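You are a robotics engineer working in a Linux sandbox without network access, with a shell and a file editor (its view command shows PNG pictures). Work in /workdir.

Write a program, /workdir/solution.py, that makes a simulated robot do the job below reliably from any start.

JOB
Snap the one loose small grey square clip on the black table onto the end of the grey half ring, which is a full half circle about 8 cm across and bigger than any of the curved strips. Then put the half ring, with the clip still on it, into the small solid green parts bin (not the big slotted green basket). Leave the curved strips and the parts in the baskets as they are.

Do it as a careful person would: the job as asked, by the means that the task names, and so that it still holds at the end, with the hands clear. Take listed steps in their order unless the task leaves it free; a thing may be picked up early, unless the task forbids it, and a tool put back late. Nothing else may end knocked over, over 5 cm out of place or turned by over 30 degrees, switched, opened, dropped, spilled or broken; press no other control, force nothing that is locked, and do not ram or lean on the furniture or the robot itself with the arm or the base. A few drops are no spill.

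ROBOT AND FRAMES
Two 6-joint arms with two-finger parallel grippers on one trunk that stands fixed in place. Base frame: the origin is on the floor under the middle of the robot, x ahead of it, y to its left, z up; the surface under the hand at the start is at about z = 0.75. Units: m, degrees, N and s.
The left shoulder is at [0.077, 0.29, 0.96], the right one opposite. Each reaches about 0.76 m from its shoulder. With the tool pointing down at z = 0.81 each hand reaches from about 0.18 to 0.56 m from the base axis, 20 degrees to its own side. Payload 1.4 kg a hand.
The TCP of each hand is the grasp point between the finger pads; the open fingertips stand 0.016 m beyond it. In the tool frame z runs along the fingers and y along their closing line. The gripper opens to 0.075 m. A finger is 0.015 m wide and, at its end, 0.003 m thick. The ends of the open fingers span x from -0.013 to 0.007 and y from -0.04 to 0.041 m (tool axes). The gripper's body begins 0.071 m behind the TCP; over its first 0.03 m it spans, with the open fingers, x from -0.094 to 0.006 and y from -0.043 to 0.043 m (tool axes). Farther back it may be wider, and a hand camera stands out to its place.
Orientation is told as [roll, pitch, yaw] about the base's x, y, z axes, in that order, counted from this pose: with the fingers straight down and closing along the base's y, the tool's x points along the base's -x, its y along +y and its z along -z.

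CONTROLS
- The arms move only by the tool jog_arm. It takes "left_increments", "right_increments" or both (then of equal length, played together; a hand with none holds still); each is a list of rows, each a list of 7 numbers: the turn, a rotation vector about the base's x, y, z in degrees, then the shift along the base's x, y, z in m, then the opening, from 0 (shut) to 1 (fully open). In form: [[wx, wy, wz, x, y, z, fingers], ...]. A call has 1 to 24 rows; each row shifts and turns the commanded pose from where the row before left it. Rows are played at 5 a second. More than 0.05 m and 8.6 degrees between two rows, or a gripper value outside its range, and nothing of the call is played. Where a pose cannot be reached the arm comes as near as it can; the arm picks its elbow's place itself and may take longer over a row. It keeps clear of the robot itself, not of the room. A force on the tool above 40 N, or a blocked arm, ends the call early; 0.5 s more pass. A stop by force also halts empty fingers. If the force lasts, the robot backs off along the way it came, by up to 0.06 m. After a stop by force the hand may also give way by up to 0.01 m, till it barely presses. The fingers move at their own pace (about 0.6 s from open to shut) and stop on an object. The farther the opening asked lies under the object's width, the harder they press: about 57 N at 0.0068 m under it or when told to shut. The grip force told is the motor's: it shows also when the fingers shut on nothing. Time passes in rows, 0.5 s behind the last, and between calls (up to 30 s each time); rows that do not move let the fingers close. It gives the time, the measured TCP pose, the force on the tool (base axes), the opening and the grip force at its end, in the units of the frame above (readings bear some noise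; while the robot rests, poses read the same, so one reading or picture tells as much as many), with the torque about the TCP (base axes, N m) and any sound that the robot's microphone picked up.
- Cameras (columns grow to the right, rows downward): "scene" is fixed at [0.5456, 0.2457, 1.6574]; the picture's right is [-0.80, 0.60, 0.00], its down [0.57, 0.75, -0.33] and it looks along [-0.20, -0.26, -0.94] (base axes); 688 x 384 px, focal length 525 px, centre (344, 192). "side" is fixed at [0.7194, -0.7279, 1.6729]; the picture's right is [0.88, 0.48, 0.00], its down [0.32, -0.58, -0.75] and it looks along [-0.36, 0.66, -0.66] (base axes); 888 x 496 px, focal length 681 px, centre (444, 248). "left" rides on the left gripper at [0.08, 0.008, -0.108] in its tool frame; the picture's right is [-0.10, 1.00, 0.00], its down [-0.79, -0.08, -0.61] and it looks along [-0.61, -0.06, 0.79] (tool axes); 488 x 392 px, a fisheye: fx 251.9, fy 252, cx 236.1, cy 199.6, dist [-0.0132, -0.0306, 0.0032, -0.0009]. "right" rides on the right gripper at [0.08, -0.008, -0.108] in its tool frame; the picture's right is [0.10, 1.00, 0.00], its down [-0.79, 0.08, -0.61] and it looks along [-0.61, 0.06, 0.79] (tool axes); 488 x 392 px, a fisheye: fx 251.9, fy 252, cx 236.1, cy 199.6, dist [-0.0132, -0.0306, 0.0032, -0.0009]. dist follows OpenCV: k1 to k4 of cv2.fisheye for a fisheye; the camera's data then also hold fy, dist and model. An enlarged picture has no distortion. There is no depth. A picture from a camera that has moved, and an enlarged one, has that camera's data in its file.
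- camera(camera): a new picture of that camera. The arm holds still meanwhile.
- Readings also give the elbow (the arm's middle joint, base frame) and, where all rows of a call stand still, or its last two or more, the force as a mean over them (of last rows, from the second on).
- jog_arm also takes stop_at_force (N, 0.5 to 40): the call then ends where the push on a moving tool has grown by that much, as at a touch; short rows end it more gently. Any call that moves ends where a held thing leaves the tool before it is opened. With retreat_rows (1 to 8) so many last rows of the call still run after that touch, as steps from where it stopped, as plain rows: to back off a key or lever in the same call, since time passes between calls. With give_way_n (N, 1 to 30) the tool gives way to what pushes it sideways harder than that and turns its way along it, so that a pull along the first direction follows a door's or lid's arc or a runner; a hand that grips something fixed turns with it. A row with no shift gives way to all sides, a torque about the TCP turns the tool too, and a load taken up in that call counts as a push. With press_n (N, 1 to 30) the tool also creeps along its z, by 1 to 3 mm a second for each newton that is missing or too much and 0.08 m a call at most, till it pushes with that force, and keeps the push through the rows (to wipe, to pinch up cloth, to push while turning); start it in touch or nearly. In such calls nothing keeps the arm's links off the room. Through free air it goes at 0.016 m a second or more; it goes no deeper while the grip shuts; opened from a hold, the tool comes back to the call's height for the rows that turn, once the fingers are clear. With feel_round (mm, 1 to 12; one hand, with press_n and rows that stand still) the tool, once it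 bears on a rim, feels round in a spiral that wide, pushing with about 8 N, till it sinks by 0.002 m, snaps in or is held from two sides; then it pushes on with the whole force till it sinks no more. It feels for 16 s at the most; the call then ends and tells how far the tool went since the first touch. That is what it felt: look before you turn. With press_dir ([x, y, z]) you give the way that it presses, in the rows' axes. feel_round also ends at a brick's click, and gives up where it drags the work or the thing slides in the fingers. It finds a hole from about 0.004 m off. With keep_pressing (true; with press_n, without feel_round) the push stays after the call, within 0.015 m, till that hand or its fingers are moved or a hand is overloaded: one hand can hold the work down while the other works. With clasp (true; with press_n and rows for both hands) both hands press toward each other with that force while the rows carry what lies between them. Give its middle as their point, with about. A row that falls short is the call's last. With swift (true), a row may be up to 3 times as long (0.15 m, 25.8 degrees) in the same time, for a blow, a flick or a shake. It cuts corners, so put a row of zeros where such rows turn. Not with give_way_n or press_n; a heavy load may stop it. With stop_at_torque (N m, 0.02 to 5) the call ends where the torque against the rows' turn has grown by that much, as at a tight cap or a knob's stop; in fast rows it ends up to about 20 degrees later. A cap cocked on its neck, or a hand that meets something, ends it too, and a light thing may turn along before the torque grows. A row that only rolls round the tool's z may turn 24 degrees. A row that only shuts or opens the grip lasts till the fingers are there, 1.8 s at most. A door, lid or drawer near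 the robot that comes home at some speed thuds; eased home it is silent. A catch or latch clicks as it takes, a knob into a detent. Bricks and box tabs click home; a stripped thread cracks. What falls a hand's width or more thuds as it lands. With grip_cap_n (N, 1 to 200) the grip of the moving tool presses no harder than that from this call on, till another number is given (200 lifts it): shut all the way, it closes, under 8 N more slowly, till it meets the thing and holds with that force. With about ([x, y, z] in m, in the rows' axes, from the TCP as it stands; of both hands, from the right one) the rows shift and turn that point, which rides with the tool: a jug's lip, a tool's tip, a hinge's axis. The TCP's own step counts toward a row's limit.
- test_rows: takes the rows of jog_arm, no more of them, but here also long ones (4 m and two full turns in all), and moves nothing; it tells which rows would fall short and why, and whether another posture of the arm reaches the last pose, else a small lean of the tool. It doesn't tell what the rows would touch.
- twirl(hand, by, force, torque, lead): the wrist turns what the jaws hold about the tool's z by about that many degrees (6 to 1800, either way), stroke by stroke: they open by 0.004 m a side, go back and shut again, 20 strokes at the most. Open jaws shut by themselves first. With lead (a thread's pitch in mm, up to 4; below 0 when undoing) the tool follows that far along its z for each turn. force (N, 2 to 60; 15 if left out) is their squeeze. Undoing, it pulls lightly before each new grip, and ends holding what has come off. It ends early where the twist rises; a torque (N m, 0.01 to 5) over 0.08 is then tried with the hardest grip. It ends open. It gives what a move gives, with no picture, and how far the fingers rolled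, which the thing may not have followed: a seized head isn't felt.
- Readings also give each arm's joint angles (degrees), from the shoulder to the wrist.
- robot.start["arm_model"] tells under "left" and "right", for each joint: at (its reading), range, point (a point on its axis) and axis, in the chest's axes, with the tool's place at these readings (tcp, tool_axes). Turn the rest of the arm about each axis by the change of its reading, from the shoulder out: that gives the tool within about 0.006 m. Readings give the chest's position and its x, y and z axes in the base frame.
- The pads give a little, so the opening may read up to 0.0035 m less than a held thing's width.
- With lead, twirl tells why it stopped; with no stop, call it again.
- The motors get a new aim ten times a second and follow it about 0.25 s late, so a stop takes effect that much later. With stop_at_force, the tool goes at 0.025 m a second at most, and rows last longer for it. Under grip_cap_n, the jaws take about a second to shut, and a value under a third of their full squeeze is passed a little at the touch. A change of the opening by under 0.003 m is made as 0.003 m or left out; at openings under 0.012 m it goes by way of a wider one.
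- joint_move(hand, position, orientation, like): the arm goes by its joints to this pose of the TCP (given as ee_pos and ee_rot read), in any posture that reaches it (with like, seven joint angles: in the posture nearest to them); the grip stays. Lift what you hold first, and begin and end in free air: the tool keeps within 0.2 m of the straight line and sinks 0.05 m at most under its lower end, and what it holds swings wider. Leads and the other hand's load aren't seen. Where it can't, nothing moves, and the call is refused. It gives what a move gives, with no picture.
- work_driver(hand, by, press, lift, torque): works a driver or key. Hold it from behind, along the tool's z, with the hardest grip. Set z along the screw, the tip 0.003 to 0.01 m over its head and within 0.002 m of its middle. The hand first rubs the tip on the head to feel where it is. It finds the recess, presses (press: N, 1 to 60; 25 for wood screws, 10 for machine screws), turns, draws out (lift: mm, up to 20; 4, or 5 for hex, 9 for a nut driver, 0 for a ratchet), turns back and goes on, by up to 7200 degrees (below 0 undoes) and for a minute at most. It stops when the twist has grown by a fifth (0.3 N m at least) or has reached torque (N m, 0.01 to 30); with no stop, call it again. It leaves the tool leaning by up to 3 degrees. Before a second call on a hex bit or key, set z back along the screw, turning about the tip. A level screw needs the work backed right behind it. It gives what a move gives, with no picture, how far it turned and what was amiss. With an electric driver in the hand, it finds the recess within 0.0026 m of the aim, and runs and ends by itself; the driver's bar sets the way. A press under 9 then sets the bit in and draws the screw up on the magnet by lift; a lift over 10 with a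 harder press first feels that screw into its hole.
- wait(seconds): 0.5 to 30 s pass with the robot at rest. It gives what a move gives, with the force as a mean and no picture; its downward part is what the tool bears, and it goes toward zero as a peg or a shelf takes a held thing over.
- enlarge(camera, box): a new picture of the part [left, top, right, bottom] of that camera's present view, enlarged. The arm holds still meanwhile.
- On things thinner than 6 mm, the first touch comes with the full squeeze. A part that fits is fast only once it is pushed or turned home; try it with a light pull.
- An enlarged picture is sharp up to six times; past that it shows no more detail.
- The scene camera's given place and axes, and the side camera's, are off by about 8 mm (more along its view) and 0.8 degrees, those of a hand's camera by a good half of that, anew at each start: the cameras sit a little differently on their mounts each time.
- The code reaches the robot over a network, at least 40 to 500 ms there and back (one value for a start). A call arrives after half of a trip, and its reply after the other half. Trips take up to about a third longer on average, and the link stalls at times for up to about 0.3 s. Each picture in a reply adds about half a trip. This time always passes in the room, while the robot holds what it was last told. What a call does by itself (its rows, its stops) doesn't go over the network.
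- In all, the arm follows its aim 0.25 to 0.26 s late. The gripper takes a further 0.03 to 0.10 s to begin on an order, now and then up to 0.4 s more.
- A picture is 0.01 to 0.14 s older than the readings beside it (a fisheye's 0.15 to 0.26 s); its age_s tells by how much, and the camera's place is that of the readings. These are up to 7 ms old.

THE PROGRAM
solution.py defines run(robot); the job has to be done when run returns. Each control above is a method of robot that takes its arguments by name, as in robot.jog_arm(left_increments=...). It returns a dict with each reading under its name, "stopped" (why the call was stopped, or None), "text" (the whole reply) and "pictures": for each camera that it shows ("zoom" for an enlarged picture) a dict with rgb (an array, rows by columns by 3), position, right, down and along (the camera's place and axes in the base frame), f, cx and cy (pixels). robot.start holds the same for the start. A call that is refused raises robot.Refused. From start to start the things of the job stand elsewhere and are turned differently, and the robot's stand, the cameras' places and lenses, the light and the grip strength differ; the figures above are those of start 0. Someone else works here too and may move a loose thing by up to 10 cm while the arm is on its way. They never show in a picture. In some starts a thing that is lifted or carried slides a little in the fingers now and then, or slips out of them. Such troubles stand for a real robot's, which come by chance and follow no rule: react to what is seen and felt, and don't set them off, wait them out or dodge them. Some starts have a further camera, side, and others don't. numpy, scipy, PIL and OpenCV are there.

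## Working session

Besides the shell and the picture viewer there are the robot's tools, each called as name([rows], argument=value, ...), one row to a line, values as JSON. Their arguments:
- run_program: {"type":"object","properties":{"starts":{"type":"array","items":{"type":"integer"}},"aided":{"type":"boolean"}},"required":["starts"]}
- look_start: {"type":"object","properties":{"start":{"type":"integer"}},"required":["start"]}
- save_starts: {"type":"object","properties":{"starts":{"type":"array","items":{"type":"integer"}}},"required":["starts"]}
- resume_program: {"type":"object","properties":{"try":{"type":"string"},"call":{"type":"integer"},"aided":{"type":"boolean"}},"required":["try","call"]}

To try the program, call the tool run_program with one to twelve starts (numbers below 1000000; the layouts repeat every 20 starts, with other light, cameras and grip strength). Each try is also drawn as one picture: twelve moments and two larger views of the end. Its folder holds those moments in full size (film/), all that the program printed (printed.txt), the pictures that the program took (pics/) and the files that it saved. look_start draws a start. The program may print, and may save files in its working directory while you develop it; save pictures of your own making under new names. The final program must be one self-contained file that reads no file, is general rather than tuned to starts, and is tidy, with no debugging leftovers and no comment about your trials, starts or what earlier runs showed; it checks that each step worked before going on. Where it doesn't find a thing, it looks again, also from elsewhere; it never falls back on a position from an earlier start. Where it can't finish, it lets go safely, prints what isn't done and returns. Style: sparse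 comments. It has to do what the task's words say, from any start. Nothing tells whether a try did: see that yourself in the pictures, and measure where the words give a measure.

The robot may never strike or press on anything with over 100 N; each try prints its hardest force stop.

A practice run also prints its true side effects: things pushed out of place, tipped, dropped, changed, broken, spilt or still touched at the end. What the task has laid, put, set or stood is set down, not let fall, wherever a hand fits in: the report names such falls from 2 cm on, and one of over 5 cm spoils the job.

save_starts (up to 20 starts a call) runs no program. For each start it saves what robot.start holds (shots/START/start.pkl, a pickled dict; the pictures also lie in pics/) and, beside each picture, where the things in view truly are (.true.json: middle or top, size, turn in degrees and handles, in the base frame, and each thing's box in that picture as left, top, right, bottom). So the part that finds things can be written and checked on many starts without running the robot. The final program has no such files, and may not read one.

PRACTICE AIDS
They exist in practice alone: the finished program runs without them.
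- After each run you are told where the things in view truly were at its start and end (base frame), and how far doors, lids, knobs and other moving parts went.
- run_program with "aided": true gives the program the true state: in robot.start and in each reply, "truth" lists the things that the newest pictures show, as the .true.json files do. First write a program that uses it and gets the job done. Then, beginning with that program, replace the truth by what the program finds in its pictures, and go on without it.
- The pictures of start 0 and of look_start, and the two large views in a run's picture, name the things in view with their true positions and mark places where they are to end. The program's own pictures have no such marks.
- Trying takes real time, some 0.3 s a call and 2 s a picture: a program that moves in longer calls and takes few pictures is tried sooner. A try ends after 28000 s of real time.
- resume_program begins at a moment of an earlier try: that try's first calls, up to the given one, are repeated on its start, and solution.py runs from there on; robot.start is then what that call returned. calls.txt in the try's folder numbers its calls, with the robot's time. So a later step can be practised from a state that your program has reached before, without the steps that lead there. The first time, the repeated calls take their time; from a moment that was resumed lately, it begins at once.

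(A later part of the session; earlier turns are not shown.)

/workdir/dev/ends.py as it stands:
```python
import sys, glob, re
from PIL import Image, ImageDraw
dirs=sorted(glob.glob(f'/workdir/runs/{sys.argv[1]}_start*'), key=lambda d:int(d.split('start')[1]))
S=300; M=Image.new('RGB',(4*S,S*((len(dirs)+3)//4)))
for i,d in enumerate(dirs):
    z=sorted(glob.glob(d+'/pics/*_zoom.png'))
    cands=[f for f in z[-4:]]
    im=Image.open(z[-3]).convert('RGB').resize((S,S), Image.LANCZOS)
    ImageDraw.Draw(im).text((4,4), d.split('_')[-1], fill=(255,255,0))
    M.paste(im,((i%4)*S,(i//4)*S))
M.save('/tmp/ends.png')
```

View /tmp/ends.png

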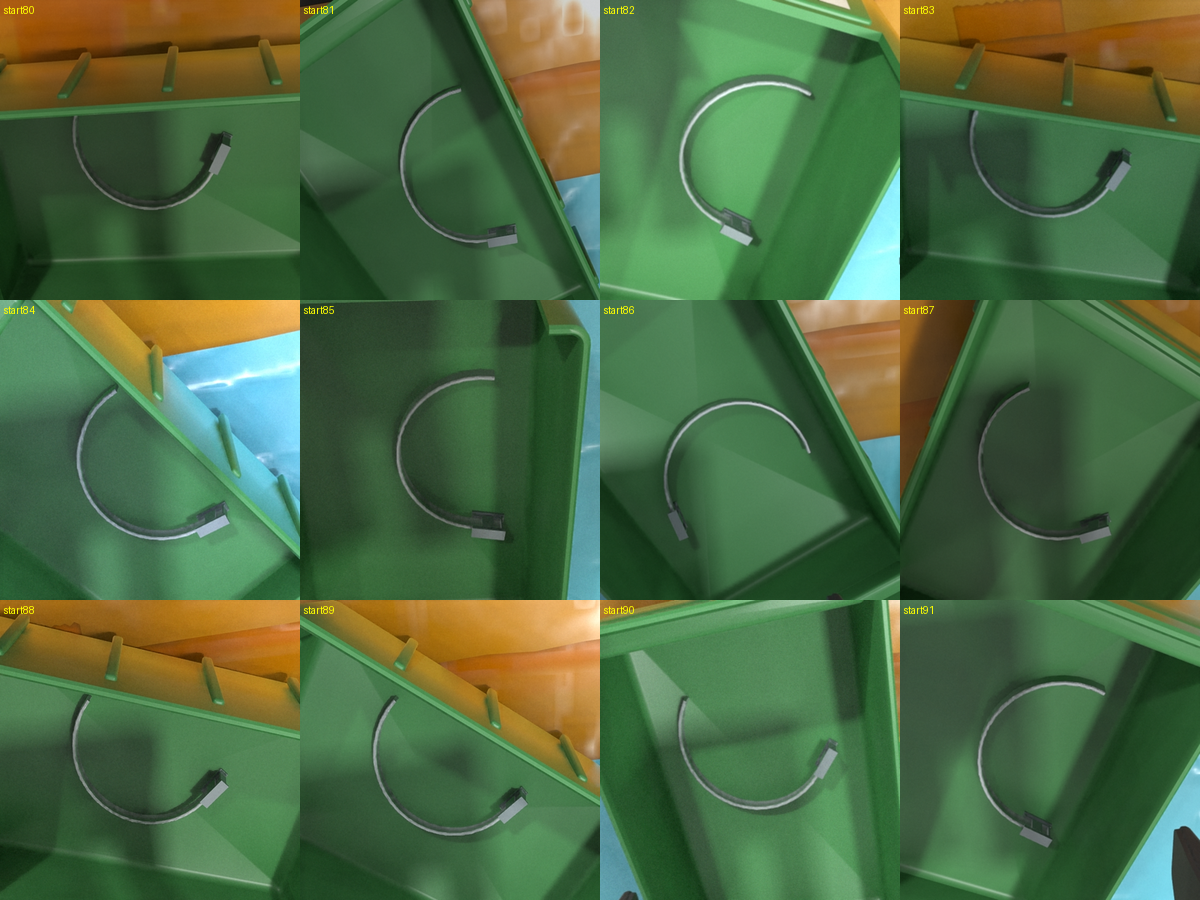

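run_program(starts=[92,93,94,95,96,97,98,99,100,103,108,113])

```text
start 92: the program ran to its end; ended at 312 s after 222 calls; force stops 0; side effects: none; picture: runs/061_start92/film.png
truly, at the start (base frame, m): half ring middle [0.402, 0.025, 0.754], turned -103.0 degrees; green spare bin middle [0.554, 0.233, 0.787], turned -114.0 degrees; grey clip middle [0.377, -0.12, 0.752], turned -90.0 degrees; counter key middle [0.429, -0.24, 0.808], slid to -0.0 (shut 0.0, open 0.006); tally counter middle [0.425, -0.24, 0.773], turned -90.0 degrees; reset knob middle [0.427, -0.269, 0.78], turned to -0.0 degrees (shut 0.0, open 360.0)
truly, at the end (base frame, m): half ring middle [0.541, 0.232, 0.759], turned 71.0 degrees; green spare bin middle [0.554, 0.233, 0.787], turned -114.0 degrees; counter key middle [0.429, -0.24, 0.808], slid to -0.0 (shut 0.0, open 0.006); reset knob middle [0.427, -0.269, 0.78], turned to -0.0 degrees (shut 0.0, open 360.0); tally counter middle [0.425, -0.24, 0.773], turned -90.0 degrees; parts scale tare button middle [0.414, -0.473, 0.769], slid to -0.0 (shut 0.0, open 0.002); parts scale middle [0.5, -0.418, 0.759], turned -90.0 degrees; grey clip middle [0.563, 0.263, 0.762], turned 66.0 degrees; small screwdriver middle [0.666, -0.185, 0.757], turned -140.0 degrees
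truly, parts that move: counter key slides from 0 (shut) to 6 (open) mm: -0 at the start, -0 to -0 on the way, -0 at the end; reset knob turns from 0 (shut) to 360 (open) degrees: -0 at the start, -0 to -0 on the way, -0 at the end; parts scale tare button slides from 0 (shut) to 2 (open) mm: -0 at the start, -0 to -0 on the way, -0 at the end
Done: the half ring lies in the bin with the clip on its end.

start 93: the program ran to its end; ended at 217 s after 192 calls; force stops 0; side effects: none; picture: runs/061_start93/film.png
truly, at the start (base frame, m): half ring middle [0.402, -0.025, 0.754], turned -103.0 degrees; green spare bin middle [0.488, 0.239, 0.787], turned -4.0 degrees; grey clip middle [0.377, -0.17, 0.752], turned -90.0 degrees; counter key middle [0.429, -0.29, 0.808], slid to -0.0 (shut 0.0, open 0.006); tally counter middle [0.425, -0.29, 0.773], turned -90.0 degrees; reset knob middle [0.427, -0.319, 0.78], turned to -0.0 degrees (shut 0.0, open 360.0)
truly, at the end (base frame, m): half ring middle [0.475, 0.225, 0.759], turned 110.0 degrees; green spare bin middle [0.488, 0.239, 0.787], turned -4.0 degrees; counter key middle [0.429, -0.29, 0.808], slid to -0.0 (shut 0.0, open 0.006); tally counter middle [0.425, -0.29, 0.773], turned -90.0 degrees; reset knob middle [0.427, -0.319, 0.78], turned to -0.0 degrees (shut 0.0, open 360.0); grey clip middle [0.473, 0.262, 0.762], turned 98.0 degrees; parts scale tare button middle [0.414, -0.523, 0.769], slid to -0.0 (shut 0.0, open 0.002); parts scale middle [0.5, -0.468, 0.759], turned -90.0 degrees; small screwdriver middle [0.666, -0.235, 0.757], turned -140.0 degrees
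truly, parts that move: counter key slides from 0 (shut) to 6 (open) mm: -0 at the start, -0 to -0 on the way, -0 at the end; reset knob turns from 0 (shut) to 360 (open) degrees: -0 at the start, -0 to -0 on the way, -0 at the end; parts scale tare button slides from 0 (shut) to 2 (open) mm: -0 at the start, -0 to -0 on the way, -0 at the end
Done: the half ring lies in the bin with the clip on its end.

start 94: the program ran to its end; ended at 208 s after 163 calls; force stops 0; side effects: none; picture: runs/061_start94/film.png
truly, at the start (base frame, m): half ring middle [0.452, -0.025, 0.754], turned -103.0 degrees; green spare bin middle [0.522, 0.203, 0.787], turned -129.0 degrees; grey clip middle [0.427, -0.17, 0.752], turned -90.0 degrees; counter key middle [0.479, -0.29, 0.808], slid to -0.0 (shut 0.0, open 0.006); tally counter middle [0.475, -0.29, 0.773], turned -90.0 degrees; reset knob middle [0.477, -0.319, 0.78], turned to -0.0 degrees (shut 0.0, open 360.0)
truly, at the end (base frame, m): half ring middle [0.503, 0.212, 0.759], turned 78.0 degrees; green spare bin middle [0.522, 0.203, 0.787], turned -129.0 degrees; counter key middle [0.479, -0.29, 0.808], slid to -0.0 (shut 0.0, open 0.006); tally counter middle [0.475, -0.29, 0.773], turned -90.0 degrees; reset knob middle [0.477, -0.319, 0.78], turned to -0.0 degrees (shut 0.0, open 360.0); grey clip middle [0.521, 0.245, 0.762], turned 68.0 degrees; parts scale tare button middle [0.464, -0.523, 0.769], slid to -0.0 (shut 0.0, open 0.002); parts scale middle [0.55, -0.468, 0.759], turned -90.0 degrees
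truly, parts that move: counter key slides from 0 (shut) to 6 (open) mm: -0 at the start, -0 to -0 on the way, -0 at the end; reset knob turns from 0 (shut) to 360 (open) degrees: -0 at the start, -0 to -0 on the way, -0 at the end; parts scale tare button slides from 0 (shut) to 2 (open) mm: -0 at the start, -0 to -0 on the way, -0 at the end
Done: the half ring lies in the bin with the clip on its end.

start 95: the program ran to its end; ended at 186 s after 167 calls; force stops 0; side effects: none; picture: runs/061_start95/film.png
truly, at the start (base frame, m): half ring middle [0.402, 0.025, 0.754], turned -103.0 degrees; green spare bin middle [0.521, 0.279, 0.787], turned 26.0 degrees; grey clip middle [0.377, -0.12, 0.752], turned -90.0 degrees; counter key middle [0.429, -0.24, 0.808], slid to -0.0 (shut 0.0, open 0.006); tally counter middle [0.425, -0.24, 0.773], turned -90.0 degrees; reset knob middle [0.427, -0.269, 0.78], turned to -0.0 degrees (shut 0.0, open 360.0)
truly, at the end (base frame, m): half ring middle [0.531, 0.297, 0.759], turned -27.0 degrees; green spare bin middle [0.521, 0.279, 0.787], turned 26.0 degrees; counter key middle [0.429, -0.24, 0.808], slid to -0.0 (shut 0.0, open 0.006); reset knob middle [0.427, -0.269, 0.78], turned to -0.0 degrees (shut 0.0, open 360.0); tally counter middle [0.425, -0.24, 0.773], turned -90.0 degrees; parts scale tare button middle [0.414, -0.473, 0.769], slid to -0.0 (shut 0.0, open 0.002); grey clip middle [0.558, 0.271, 0.762], turned -34.0 degrees; parts scale middle [0.5, -0.418, 0.759], turned -90.0 degrees; small screwdriver middle [0.666, -0.185, 0.757], turned -140.0 degrees
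truly, parts that move: counter key slides from 0 (shut) to 6 (open) mm: -0 at the start, -0 to -0 on the way, -0 at the end; reset knob turns from 0 (shut) to 360 (open) degrees: -0 at the start, -0 to -0 on the way, -0 at the end; parts scale tare button slides from 0 (shut) to 2 (open) mm: -0 at the start, -0 to -0 on the way, -0 at the end
Done: the half ring lies in the bin with the clip on its end.

start 96: the program ran to its end; ended at 289 s after 199 calls; force stops 0; side effects: none; picture: runs/061_start96/film.png
truly, at the start (base frame, m): half ring middle [0.402, -0.025, 0.754], turned -103.0 degrees; green spare bin middle [0.55, 0.247, 0.787], turned 106.0 degrees; parts scale tare button middle [0.414, -0.523, 0.769], slid to -0.0 (shut 0.0, open 0.002); counter key middle [0.429, -0.29, 0.808], slid to -0.0 (shut 0.0, open 0.006); reset knob middle [0.427, -0.319, 0.78], turned to -0.0 degrees (shut 0.0, open 360.0); tally counter middle [0.425, -0.29, 0.773], turned -90.0 degrees; parts scale middle [0.5, -0.468, 0.759], turned -90.0 degrees; grey clip middle [0.377, -0.17, 0.752], turned -90.0 degrees
truly, at the end (base frame, m): half ring middle [0.542, 0.26, 0.759], turned 49.0 degrees; green spare bin middle [0.55, 0.247, 0.787], turned 106.0 degrees; counter key middle [0.429, -0.29, 0.808], slid to -0.0 (shut 0.0, open 0.006); tally counter middle [0.425, -0.29, 0.773], turned -90.0 degrees; reset knob middle [0.427, -0.319, 0.78], turned to -0.0 degrees (shut 0.0, open 360.0); grey clip middle [0.574, 0.28, 0.762], turned 35.0 degrees; parts scale tare button middle [0.414, -0.523, 0.769], slid to -0.0 (shut 0.0, open 0.002); parts scale middle [0.5, -0.468, 0.759], turned -90.0 degrees; small screwdriver middle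 [0.666, -0.235, 0.757], turned -140.0 degrees
truly, parts that move: parts scale tare button slides from 0 (shut) to 2 (open) mm: -0 at the start, -0 to -0 on the way, -0 at the end; counter key slides from 0 (shut) to 6 (open) mm: -0 at the start, -0 to -0 on the way, -0 at the end; reset knob turns from 0 (shut) to 360 (open) degrees: -0 at the start, -0 to -0 on the way, -0 at the end
Done: the half ring lies in the bin with the clip on its end.

start 97: the program ran to its end; ended at 172 s after 147 calls; force stops 0; side effects: none; picture: runs/061_start97/film.png
truly, at the start (base frame, m): half ring middle [0.402, -0.075, 0.754], turned -103.0 degrees; green spare bin middle [0.536, 0.187, 0.787], turned 30.0 degrees; grey clip middle [0.377, -0.22, 0.752], turned -90.0 degrees; counter key middle [0.429, -0.34, 0.808], slid to -0.0 (shut 0.0, open 0.006); tally counter middle [0.425, -0.34, 0.773], turned -90.0 degrees; reset knob middle [0.427, -0.369, 0.78], turned to -0.0 degrees (shut 0.0, open 360.0)
truly, at the end (base frame, m): half ring middle [0.531, 0.19, 0.759], turned 27.0 degrees; green spare bin middle [0.536, 0.187, 0.787], turned 30.0 degrees; counter key middle [0.429, -0.34, 0.808], slid to -0.0 (shut 0.0, open 0.006); tally counter middle [0.425, -0.34, 0.773], turned -90.0 degrees; reset knob middle [0.427, -0.369, 0.78], turned to -0.0 degrees (shut 0.0, open 360.0); grey clip middle [0.569, 0.196, 0.762], turned 15.0 degrees; parts scale middle [0.5, -0.518, 0.759], turned -90.0 degrees; parts scale tare button middle [0.414, -0.573, 0.769], slid to -0.0 (shut 0.0, open 0.002); small screwdriver middle [0.666, -0.285, 0.757], turned -140.0 degrees
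truly, parts that move: counter key slides from 0 (shut) to 6 (open) mm: -0 at the start, -0 to -0 on the way, -0 at the end; reset knob turns from 0 (shut) to 360 (open) degrees: -0 at the start, -0 to -0 on the way, -0 at the end; parts scale tare button slides from 0 (shut) to 2 (open) mm: -0 at the start, -0 to -0 on the way, -0 at the end
Done: the half ring lies in the bin with the clip on its end.

start 98: the program ran to its end; ended at 184 s after 149 calls; force stops 0; side effects: none; picture: runs/061_start98/film.png
truly, at the start (base frame, m): half ring middle [0.452, -0.025, 0.754], turned -103.0 degrees; green spare bin middle [0.534, 0.212, 0.787], turned 130.0 degrees; grey clip middle [0.427, -0.17, 0.752], turned -90.0 degrees; counter key middle [0.479, -0.29, 0.808], slid to -0.0 (shut 0.0, open 0.006); tally counter middle [0.475, -0.29, 0.773], turned -90.0 degrees; reset knob middle [0.477, -0.319, 0.78], turned to -0.0 degrees (shut 0.0, open 360.0)
truly, at the end (base frame, m): half ring middle [0.517, 0.212, 0.759], turned 60.0 degrees; green spare bin middle [0.534, 0.212, 0.787], turned 130.0 degrees; counter key middle [0.479, -0.29, 0.808], slid to -0.0 (shut 0.0, open 0.006); tally counter middle [0.475, -0.29, 0.773], turned -90.0 degrees; reset knob middle [0.477, -0.319, 0.78], turned to -0.0 degrees (shut 0.0, open 360.0); grey clip middle [0.544, 0.238, 0.762], turned 48.0 degrees; parts scale tare button middle [0.464, -0.523, 0.769], slid to -0.0 (shut 0.0, open 0.002); parts scale middle [0.55, -0.468, 0.759], turned -90.0 degrees
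truly, parts that move: counter key slides from 0 (shut) to 6 (open) mm: -0 at the start, -0 to -0 on the way, -0 at the end; reset knob turns from 0 (shut) to 360 (open) degrees: -0 at the start, -0 to -0 on the way, -0 at the end; parts scale tare button slides from 0 (shut) to 2 (open) mm: -0 at the start, -0 to -0 on the way, -0 at the end
Done: the half ring lies in the bin with the clip on its end.

start 99: the program ran to its end; ended at 209 s after 177 calls; force stops 0; side effects: none; picture: runs/061_start99/film.png
truly, at the start (base frame, m): half ring middle [0.402, -0.025, 0.754], turned -103.0 degrees; green spare bin middle [0.479, 0.263, 0.787], turned -84.0 degrees; grey clip middle [0.377, -0.17, 0.752], turned -90.0 degrees; counter key middle [0.429, -0.29, 0.808], slid to -0.0 (shut 0.0, open 0.006); tally counter middle [0.425, -0.29, 0.773], turned -90.0 degrees; reset knob middle [0.427, -0.319, 0.78], turned to -0.0 degrees (shut 0.0, open 360.0)
truly, at the end (base frame, m): half ring middle [0.456, 0.28, 0.759], turned 33.0 degrees; green spare bin middle [0.479, 0.263, 0.787], turned -84.0 degrees; counter key middle [0.429, -0.29, 0.808], slid to -0.0 (shut 0.0, open 0.006); tally counter middle [0.425, -0.29, 0.773], turned -90.0 degrees; reset knob middle [0.427, -0.319, 0.78], turned to -0.0 degrees (shut 0.0, open 360.0); grey clip middle [0.492, 0.291, 0.762], turned 17.0 degrees; parts scale tare button middle [0.414, -0.523, 0.769], slid to -0.0 (shut 0.0, open 0.002); parts scale middle [0.5, -0.468, 0.759], turned -90.0 degrees; small screwdriver middle [0.666, -0.235, 0.757], turned -140.0 degrees
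truly, parts that move: counter key slides from 0 (shut) to 6 (open) mm: -0 at the start, -0 to -0 on the way, -0 at the end; reset knob turns from 0 (shut) to 360 (open) degrees: -0 at the start, -0 to -0 on the way, -0 at the end; parts scale tare button slides from 0 (shut) to 2 (open) mm: -0 at the start, -0 to -0 on the way, -0 at the end
Done: the half ring lies in the bin with the clip on its end.

start 100: the program ran to its end; ended at 222 s after 183 calls; force stops 0; side effects: none; picture: runs/061_start100/film.png
truly, at the start (base frame, m): half ring middle [0.402, -0.025, 0.754], turned -103.0 degrees; green spare bin middle [0.527, 0.166, 0.787], turned -178.0 degrees; grey clip middle [0.377, -0.17, 0.752], turned -90.0 degrees; counter key middle [0.429, -0.29, 0.808], slid to -0.0 (shut 0.0, open 0.006); tally counter middle [0.425, -0.29, 0.773], turned -90.0 degrees; reset knob middle [0.427, -0.319, 0.78], turned to -0.0 degrees (shut 0.0, open 360.0)
truly, at the end (base frame, m): half ring middle [0.521, 0.187, 0.759], turned 14.0 degrees; green spare bin middle [0.527, 0.166, 0.787], turned -178.0 degrees; counter key middle [0.429, -0.29, 0.808], slid to -0.0 (shut 0.0, open 0.006); tally counter middle [0.425, -0.29, 0.773], turned -90.0 degrees; reset knob middle [0.427, -0.319, 0.78], turned to -0.0 degrees (shut 0.0, open 360.0); grey clip middle [0.559, 0.186, 0.762], turned 7.0 degrees; parts scale tare button middle [0.414, -0.523, 0.769], slid to -0.0 (shut 0.0, open 0.002); parts scale middle [0.5, -0.468, 0.759], turned -90.0 degrees; small screwdriver middle [0.666, -0.235, 0.757], turned -140.0 degrees
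truly, parts that move: counter key slides from 0 (shut) to 6 (open) mm: -0 at the start, -0 to -0 on the way, -0 at the end; reset knob turns from 0 (shut) to 360 (open) degrees: -0 at the start, -0 to -0 on the way, -0 at the end; parts scale tare button slides from 0 (shut) to 2 (open) mm: -0 at the start, -0 to -0 on the way, -0 at the end
Done: the half ring lies in the bin with the clip on its end.

start 103: the program ran to its end; ended at 178 s after 139 calls; force stops 0; side effects: none; picture: runs/061_start103/film.png
truly, at the start (base frame, m): half ring middle [0.402, -0.025, 0.754], turned -103.0 degrees; green spare bin middle [0.512, 0.147, 0.787], turned -13.0 degrees; grey clip middle [0.377, -0.17, 0.752], turned -90.0 degrees; counter key middle [0.429, -0.29, 0.808], slid to -0.0 (shut 0.0, open 0.006); tally counter middle [0.425, -0.29, 0.773], turned -90.0 degrees; reset knob middle [0.427, -0.319, 0.78], turned to -0.0 degrees (shut 0.0, open 360.0)
truly, at the end (base frame, m): half ring middle [0.502, 0.134, 0.759], turned 99.0 degrees; green spare bin middle [0.512, 0.147, 0.787], turned -13.0 degrees; counter key middle [0.429, -0.29, 0.808], slid to -0.0 (shut 0.0, open 0.006); tally counter middle [0.425, -0.29, 0.773], turned -90.0 degrees; reset knob middle [0.427, -0.319, 0.78], turned to -0.0 degrees (shut 0.0, open 360.0); grey clip middle [0.508, 0.172, 0.762], turned 90.0 degrees; parts scale tare button middle [0.414, -0.523, 0.769], slid to -0.0 (shut 0.0, open 0.002); parts scale middle [0.5, -0.468, 0.759], turned -90.0 degrees; small screwdriver middle [0.666, -0.235, 0.757], turned -140.0 degrees
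truly, parts that move: counter key slides from 0 (shut) to 6 (open) mm: -0 at the start, -0 to -0 on the way, -0 at the end; reset knob turns from 0 (shut) to 360 (open) degrees: -0 at the start, -0 to -0 on the way, -0 at the end; parts scale tare button slides from 0 (shut) to 2 (open) mm: -0 at the start, -0 to -0 on the way, -0 at the end
Done: the half ring lies in the bin with the clip on its end.

start 108: the program ran to its end; ended at 168 s after 146 calls; force stops 0; side effects: none; picture: runs/061_start108/film.png
truly, at the start (base frame, m): half ring middle [0.402, -0.025, 0.754], turned -103.0 degrees; green spare bin middle [0.502, 0.174, 0.787], turned 162.0 degrees; grey clip middle [0.377, -0.17, 0.752], turned -90.0 degrees; counter key middle [0.429, -0.29, 0.808], slid to -0.0 (shut 0.0, open 0.006); tally counter middle [0.425, -0.29, 0.773], turned -90.0 degrees; reset knob middle [0.427, -0.319, 0.78], turned to -0.0 degrees (shut 0.0, open 360.0)
truly, at the end (base frame, m): half ring middle [0.489, 0.168, 0.759], turned 99.0 degrees; green spare bin middle [0.502, 0.174, 0.787], turned 162.0 degrees; counter key middle [0.429, -0.29, 0.808], slid to -0.0 (shut 0.0, open 0.006); tally counter middle [0.425, -0.29, 0.773], turned -90.0 degrees; reset knob middle [0.427, -0.319, 0.78], turned to -0.0 degrees (shut 0.0, open 360.0); grey clip middle [0.494, 0.206, 0.762], turned 93.0 degrees; parts scale tare button middle [0.414, -0.523, 0.769], slid to -0.0 (shut 0.0, open 0.002); parts scale middle [0.5, -0.468, 0.759], turned -90.0 degrees; small screwdriver middle [0.666, -0.235, 0.757], turned -140.0 degrees
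truly, parts that move: counter key slides from 0 (shut) to 6 (open) mm: -0 at the start, -0 to -0 on the way, -0 at the end; reset knob turns from 0 (shut) to 360 (open) degrees: -0 at the start, -0 to -0 on the way, -0 at the end; parts scale tare button slides from 0 (shut) to 2 (open) mm: -0 at the start, -0 to -0 on the way, -0 at the end
Done: the half ring lies in the bin with the clip on its end.

start 113: the program ran to its end; ended at 230 s after 155 calls; force stops 0; side effects: none; picture: runs/061_start113/film.png
truly, at the start (base frame, m): half ring middle [0.402, -0.025, 0.754], turned -103.0 degrees; green spare bin middle [0.488, 0.239, 0.787], turned -4.0 degrees; grey clip middle [0.377, -0.17, 0.752], turned -90.0 degrees; counter key middle [0.429, -0.29, 0.808], slid to -0.0 (shut 0.0, open 0.006); tally counter middle [0.425, -0.29, 0.773], turned -90.0 degrees; reset knob middle [0.427, -0.319, 0.78], turned to -0.0 degrees (shut 0.0, open 360.0)
truly, at the end (base frame, m): half ring middle [0.474, 0.221, 0.759], turned 110.0 degrees; green spare bin middle [0.488, 0.239, 0.787], turned -4.0 degrees; counter key middle [0.429, -0.29, 0.808], slid to -0.0 (shut 0.0, open 0.006); tally counter middle [0.425, -0.29, 0.773], turned -90.0 degrees; reset knob middle [0.427, -0.319, 0.78], turned to -0.0 degrees (shut 0.0, open 360.0); grey clip middle [0.472, 0.259, 0.762], turned 100.0 degrees; parts scale tare button middle [0.414, -0.523, 0.769], slid to -0.0 (shut 0.0, open 0.002); parts scale middle [0.5, -0.468, 0.759], turned -90.0 degrees; small screwdriver middle [0.666, -0.235, 0.757], turned -140.0 degrees
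truly, parts that move: counter key slides from 0 (shut) to 6 (open) mm: -0 at the start, -0 to -0 on the way, -0 at the end; reset knob turns from 0 (shut) to 360 (open) degrees: -0 at the start, -0 to -0 on the way, -0 at the end; parts scale tare button slides from 0 (shut) to 2 (open) mm: -0 at the start, -0 to -0 on the way, -0 at the end
Done: the half ring lies in the bin with the clip on its end.
```

```bash
cd /workdir; python3 dev/ends.py 061; cat runs/06[01]_start*/printed.txt | sort | uniq -c; for d in runs/06[01]_start*; do cmp -s $d/solution.py solution.py || echo DIFF $d; done; python3 - <<'P'
import math
E=[(.541,.232,.563,.263),(.475,.225,.473,.262),(.503,.212,.521,.245),(.531,.297,.558,.271),(.542,.26,.574,.28),(.531,.19,.569,.196),(.517,.212,.544,.238),(.456,.28,.492,.291),(.521,.187,.559,.186),(.502,.134,.508,.172),(.489,.168,.494,.206),(.474,.221,.472,.259)]
print([round(1e3*math.hypot(a-c,b-d),1) for a,b,c,d in E])
P
grep -n -i "dbg\|truth\|pickle\|open(\|start [0-9]\|trial" solution.py
```

```text
     24 Done: the half ring lies in the bin with the clip on its end.
[38.0, 37.1, 37.6, 37.5, 37.7, 38.5, 37.5, 37.6, 38.0, 38.5, 38.3, 38.1]
```

View /tmp/ends.png

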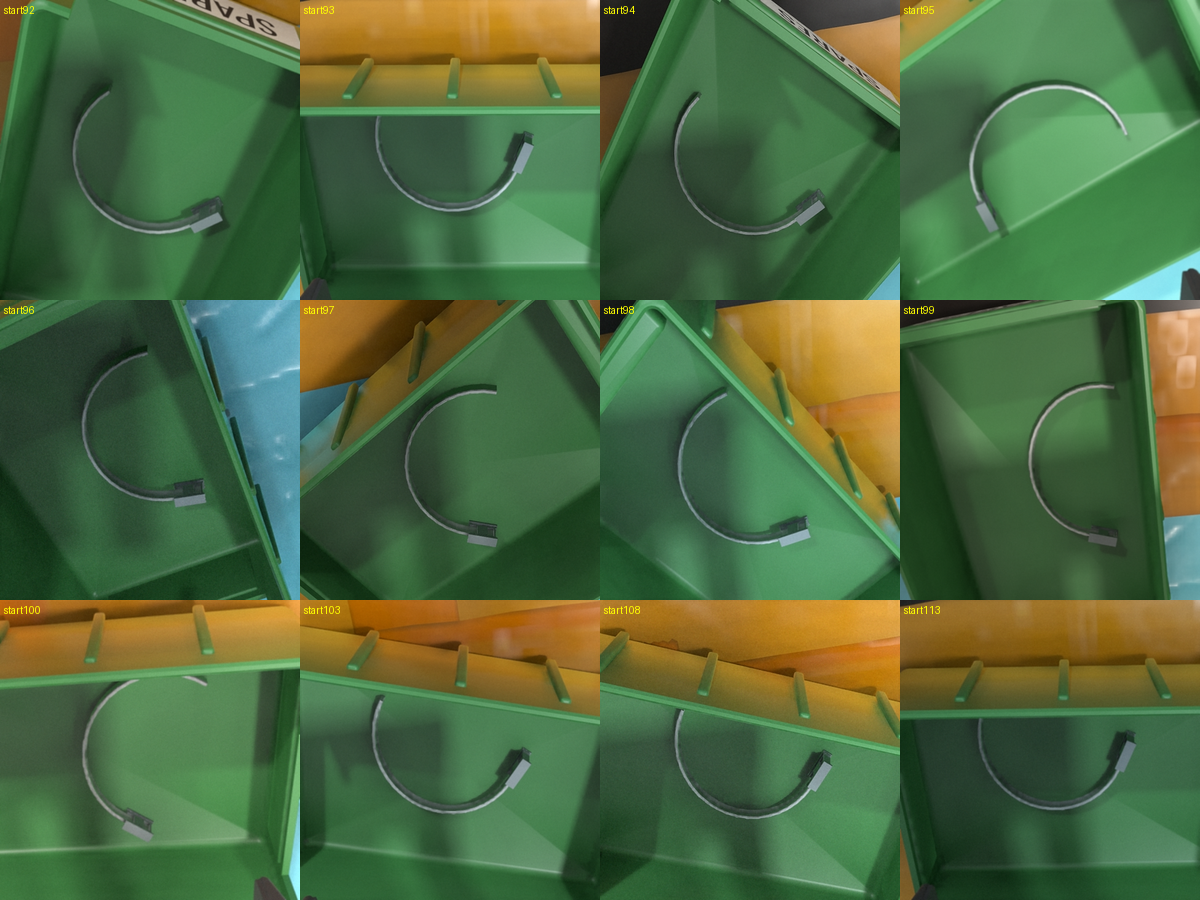

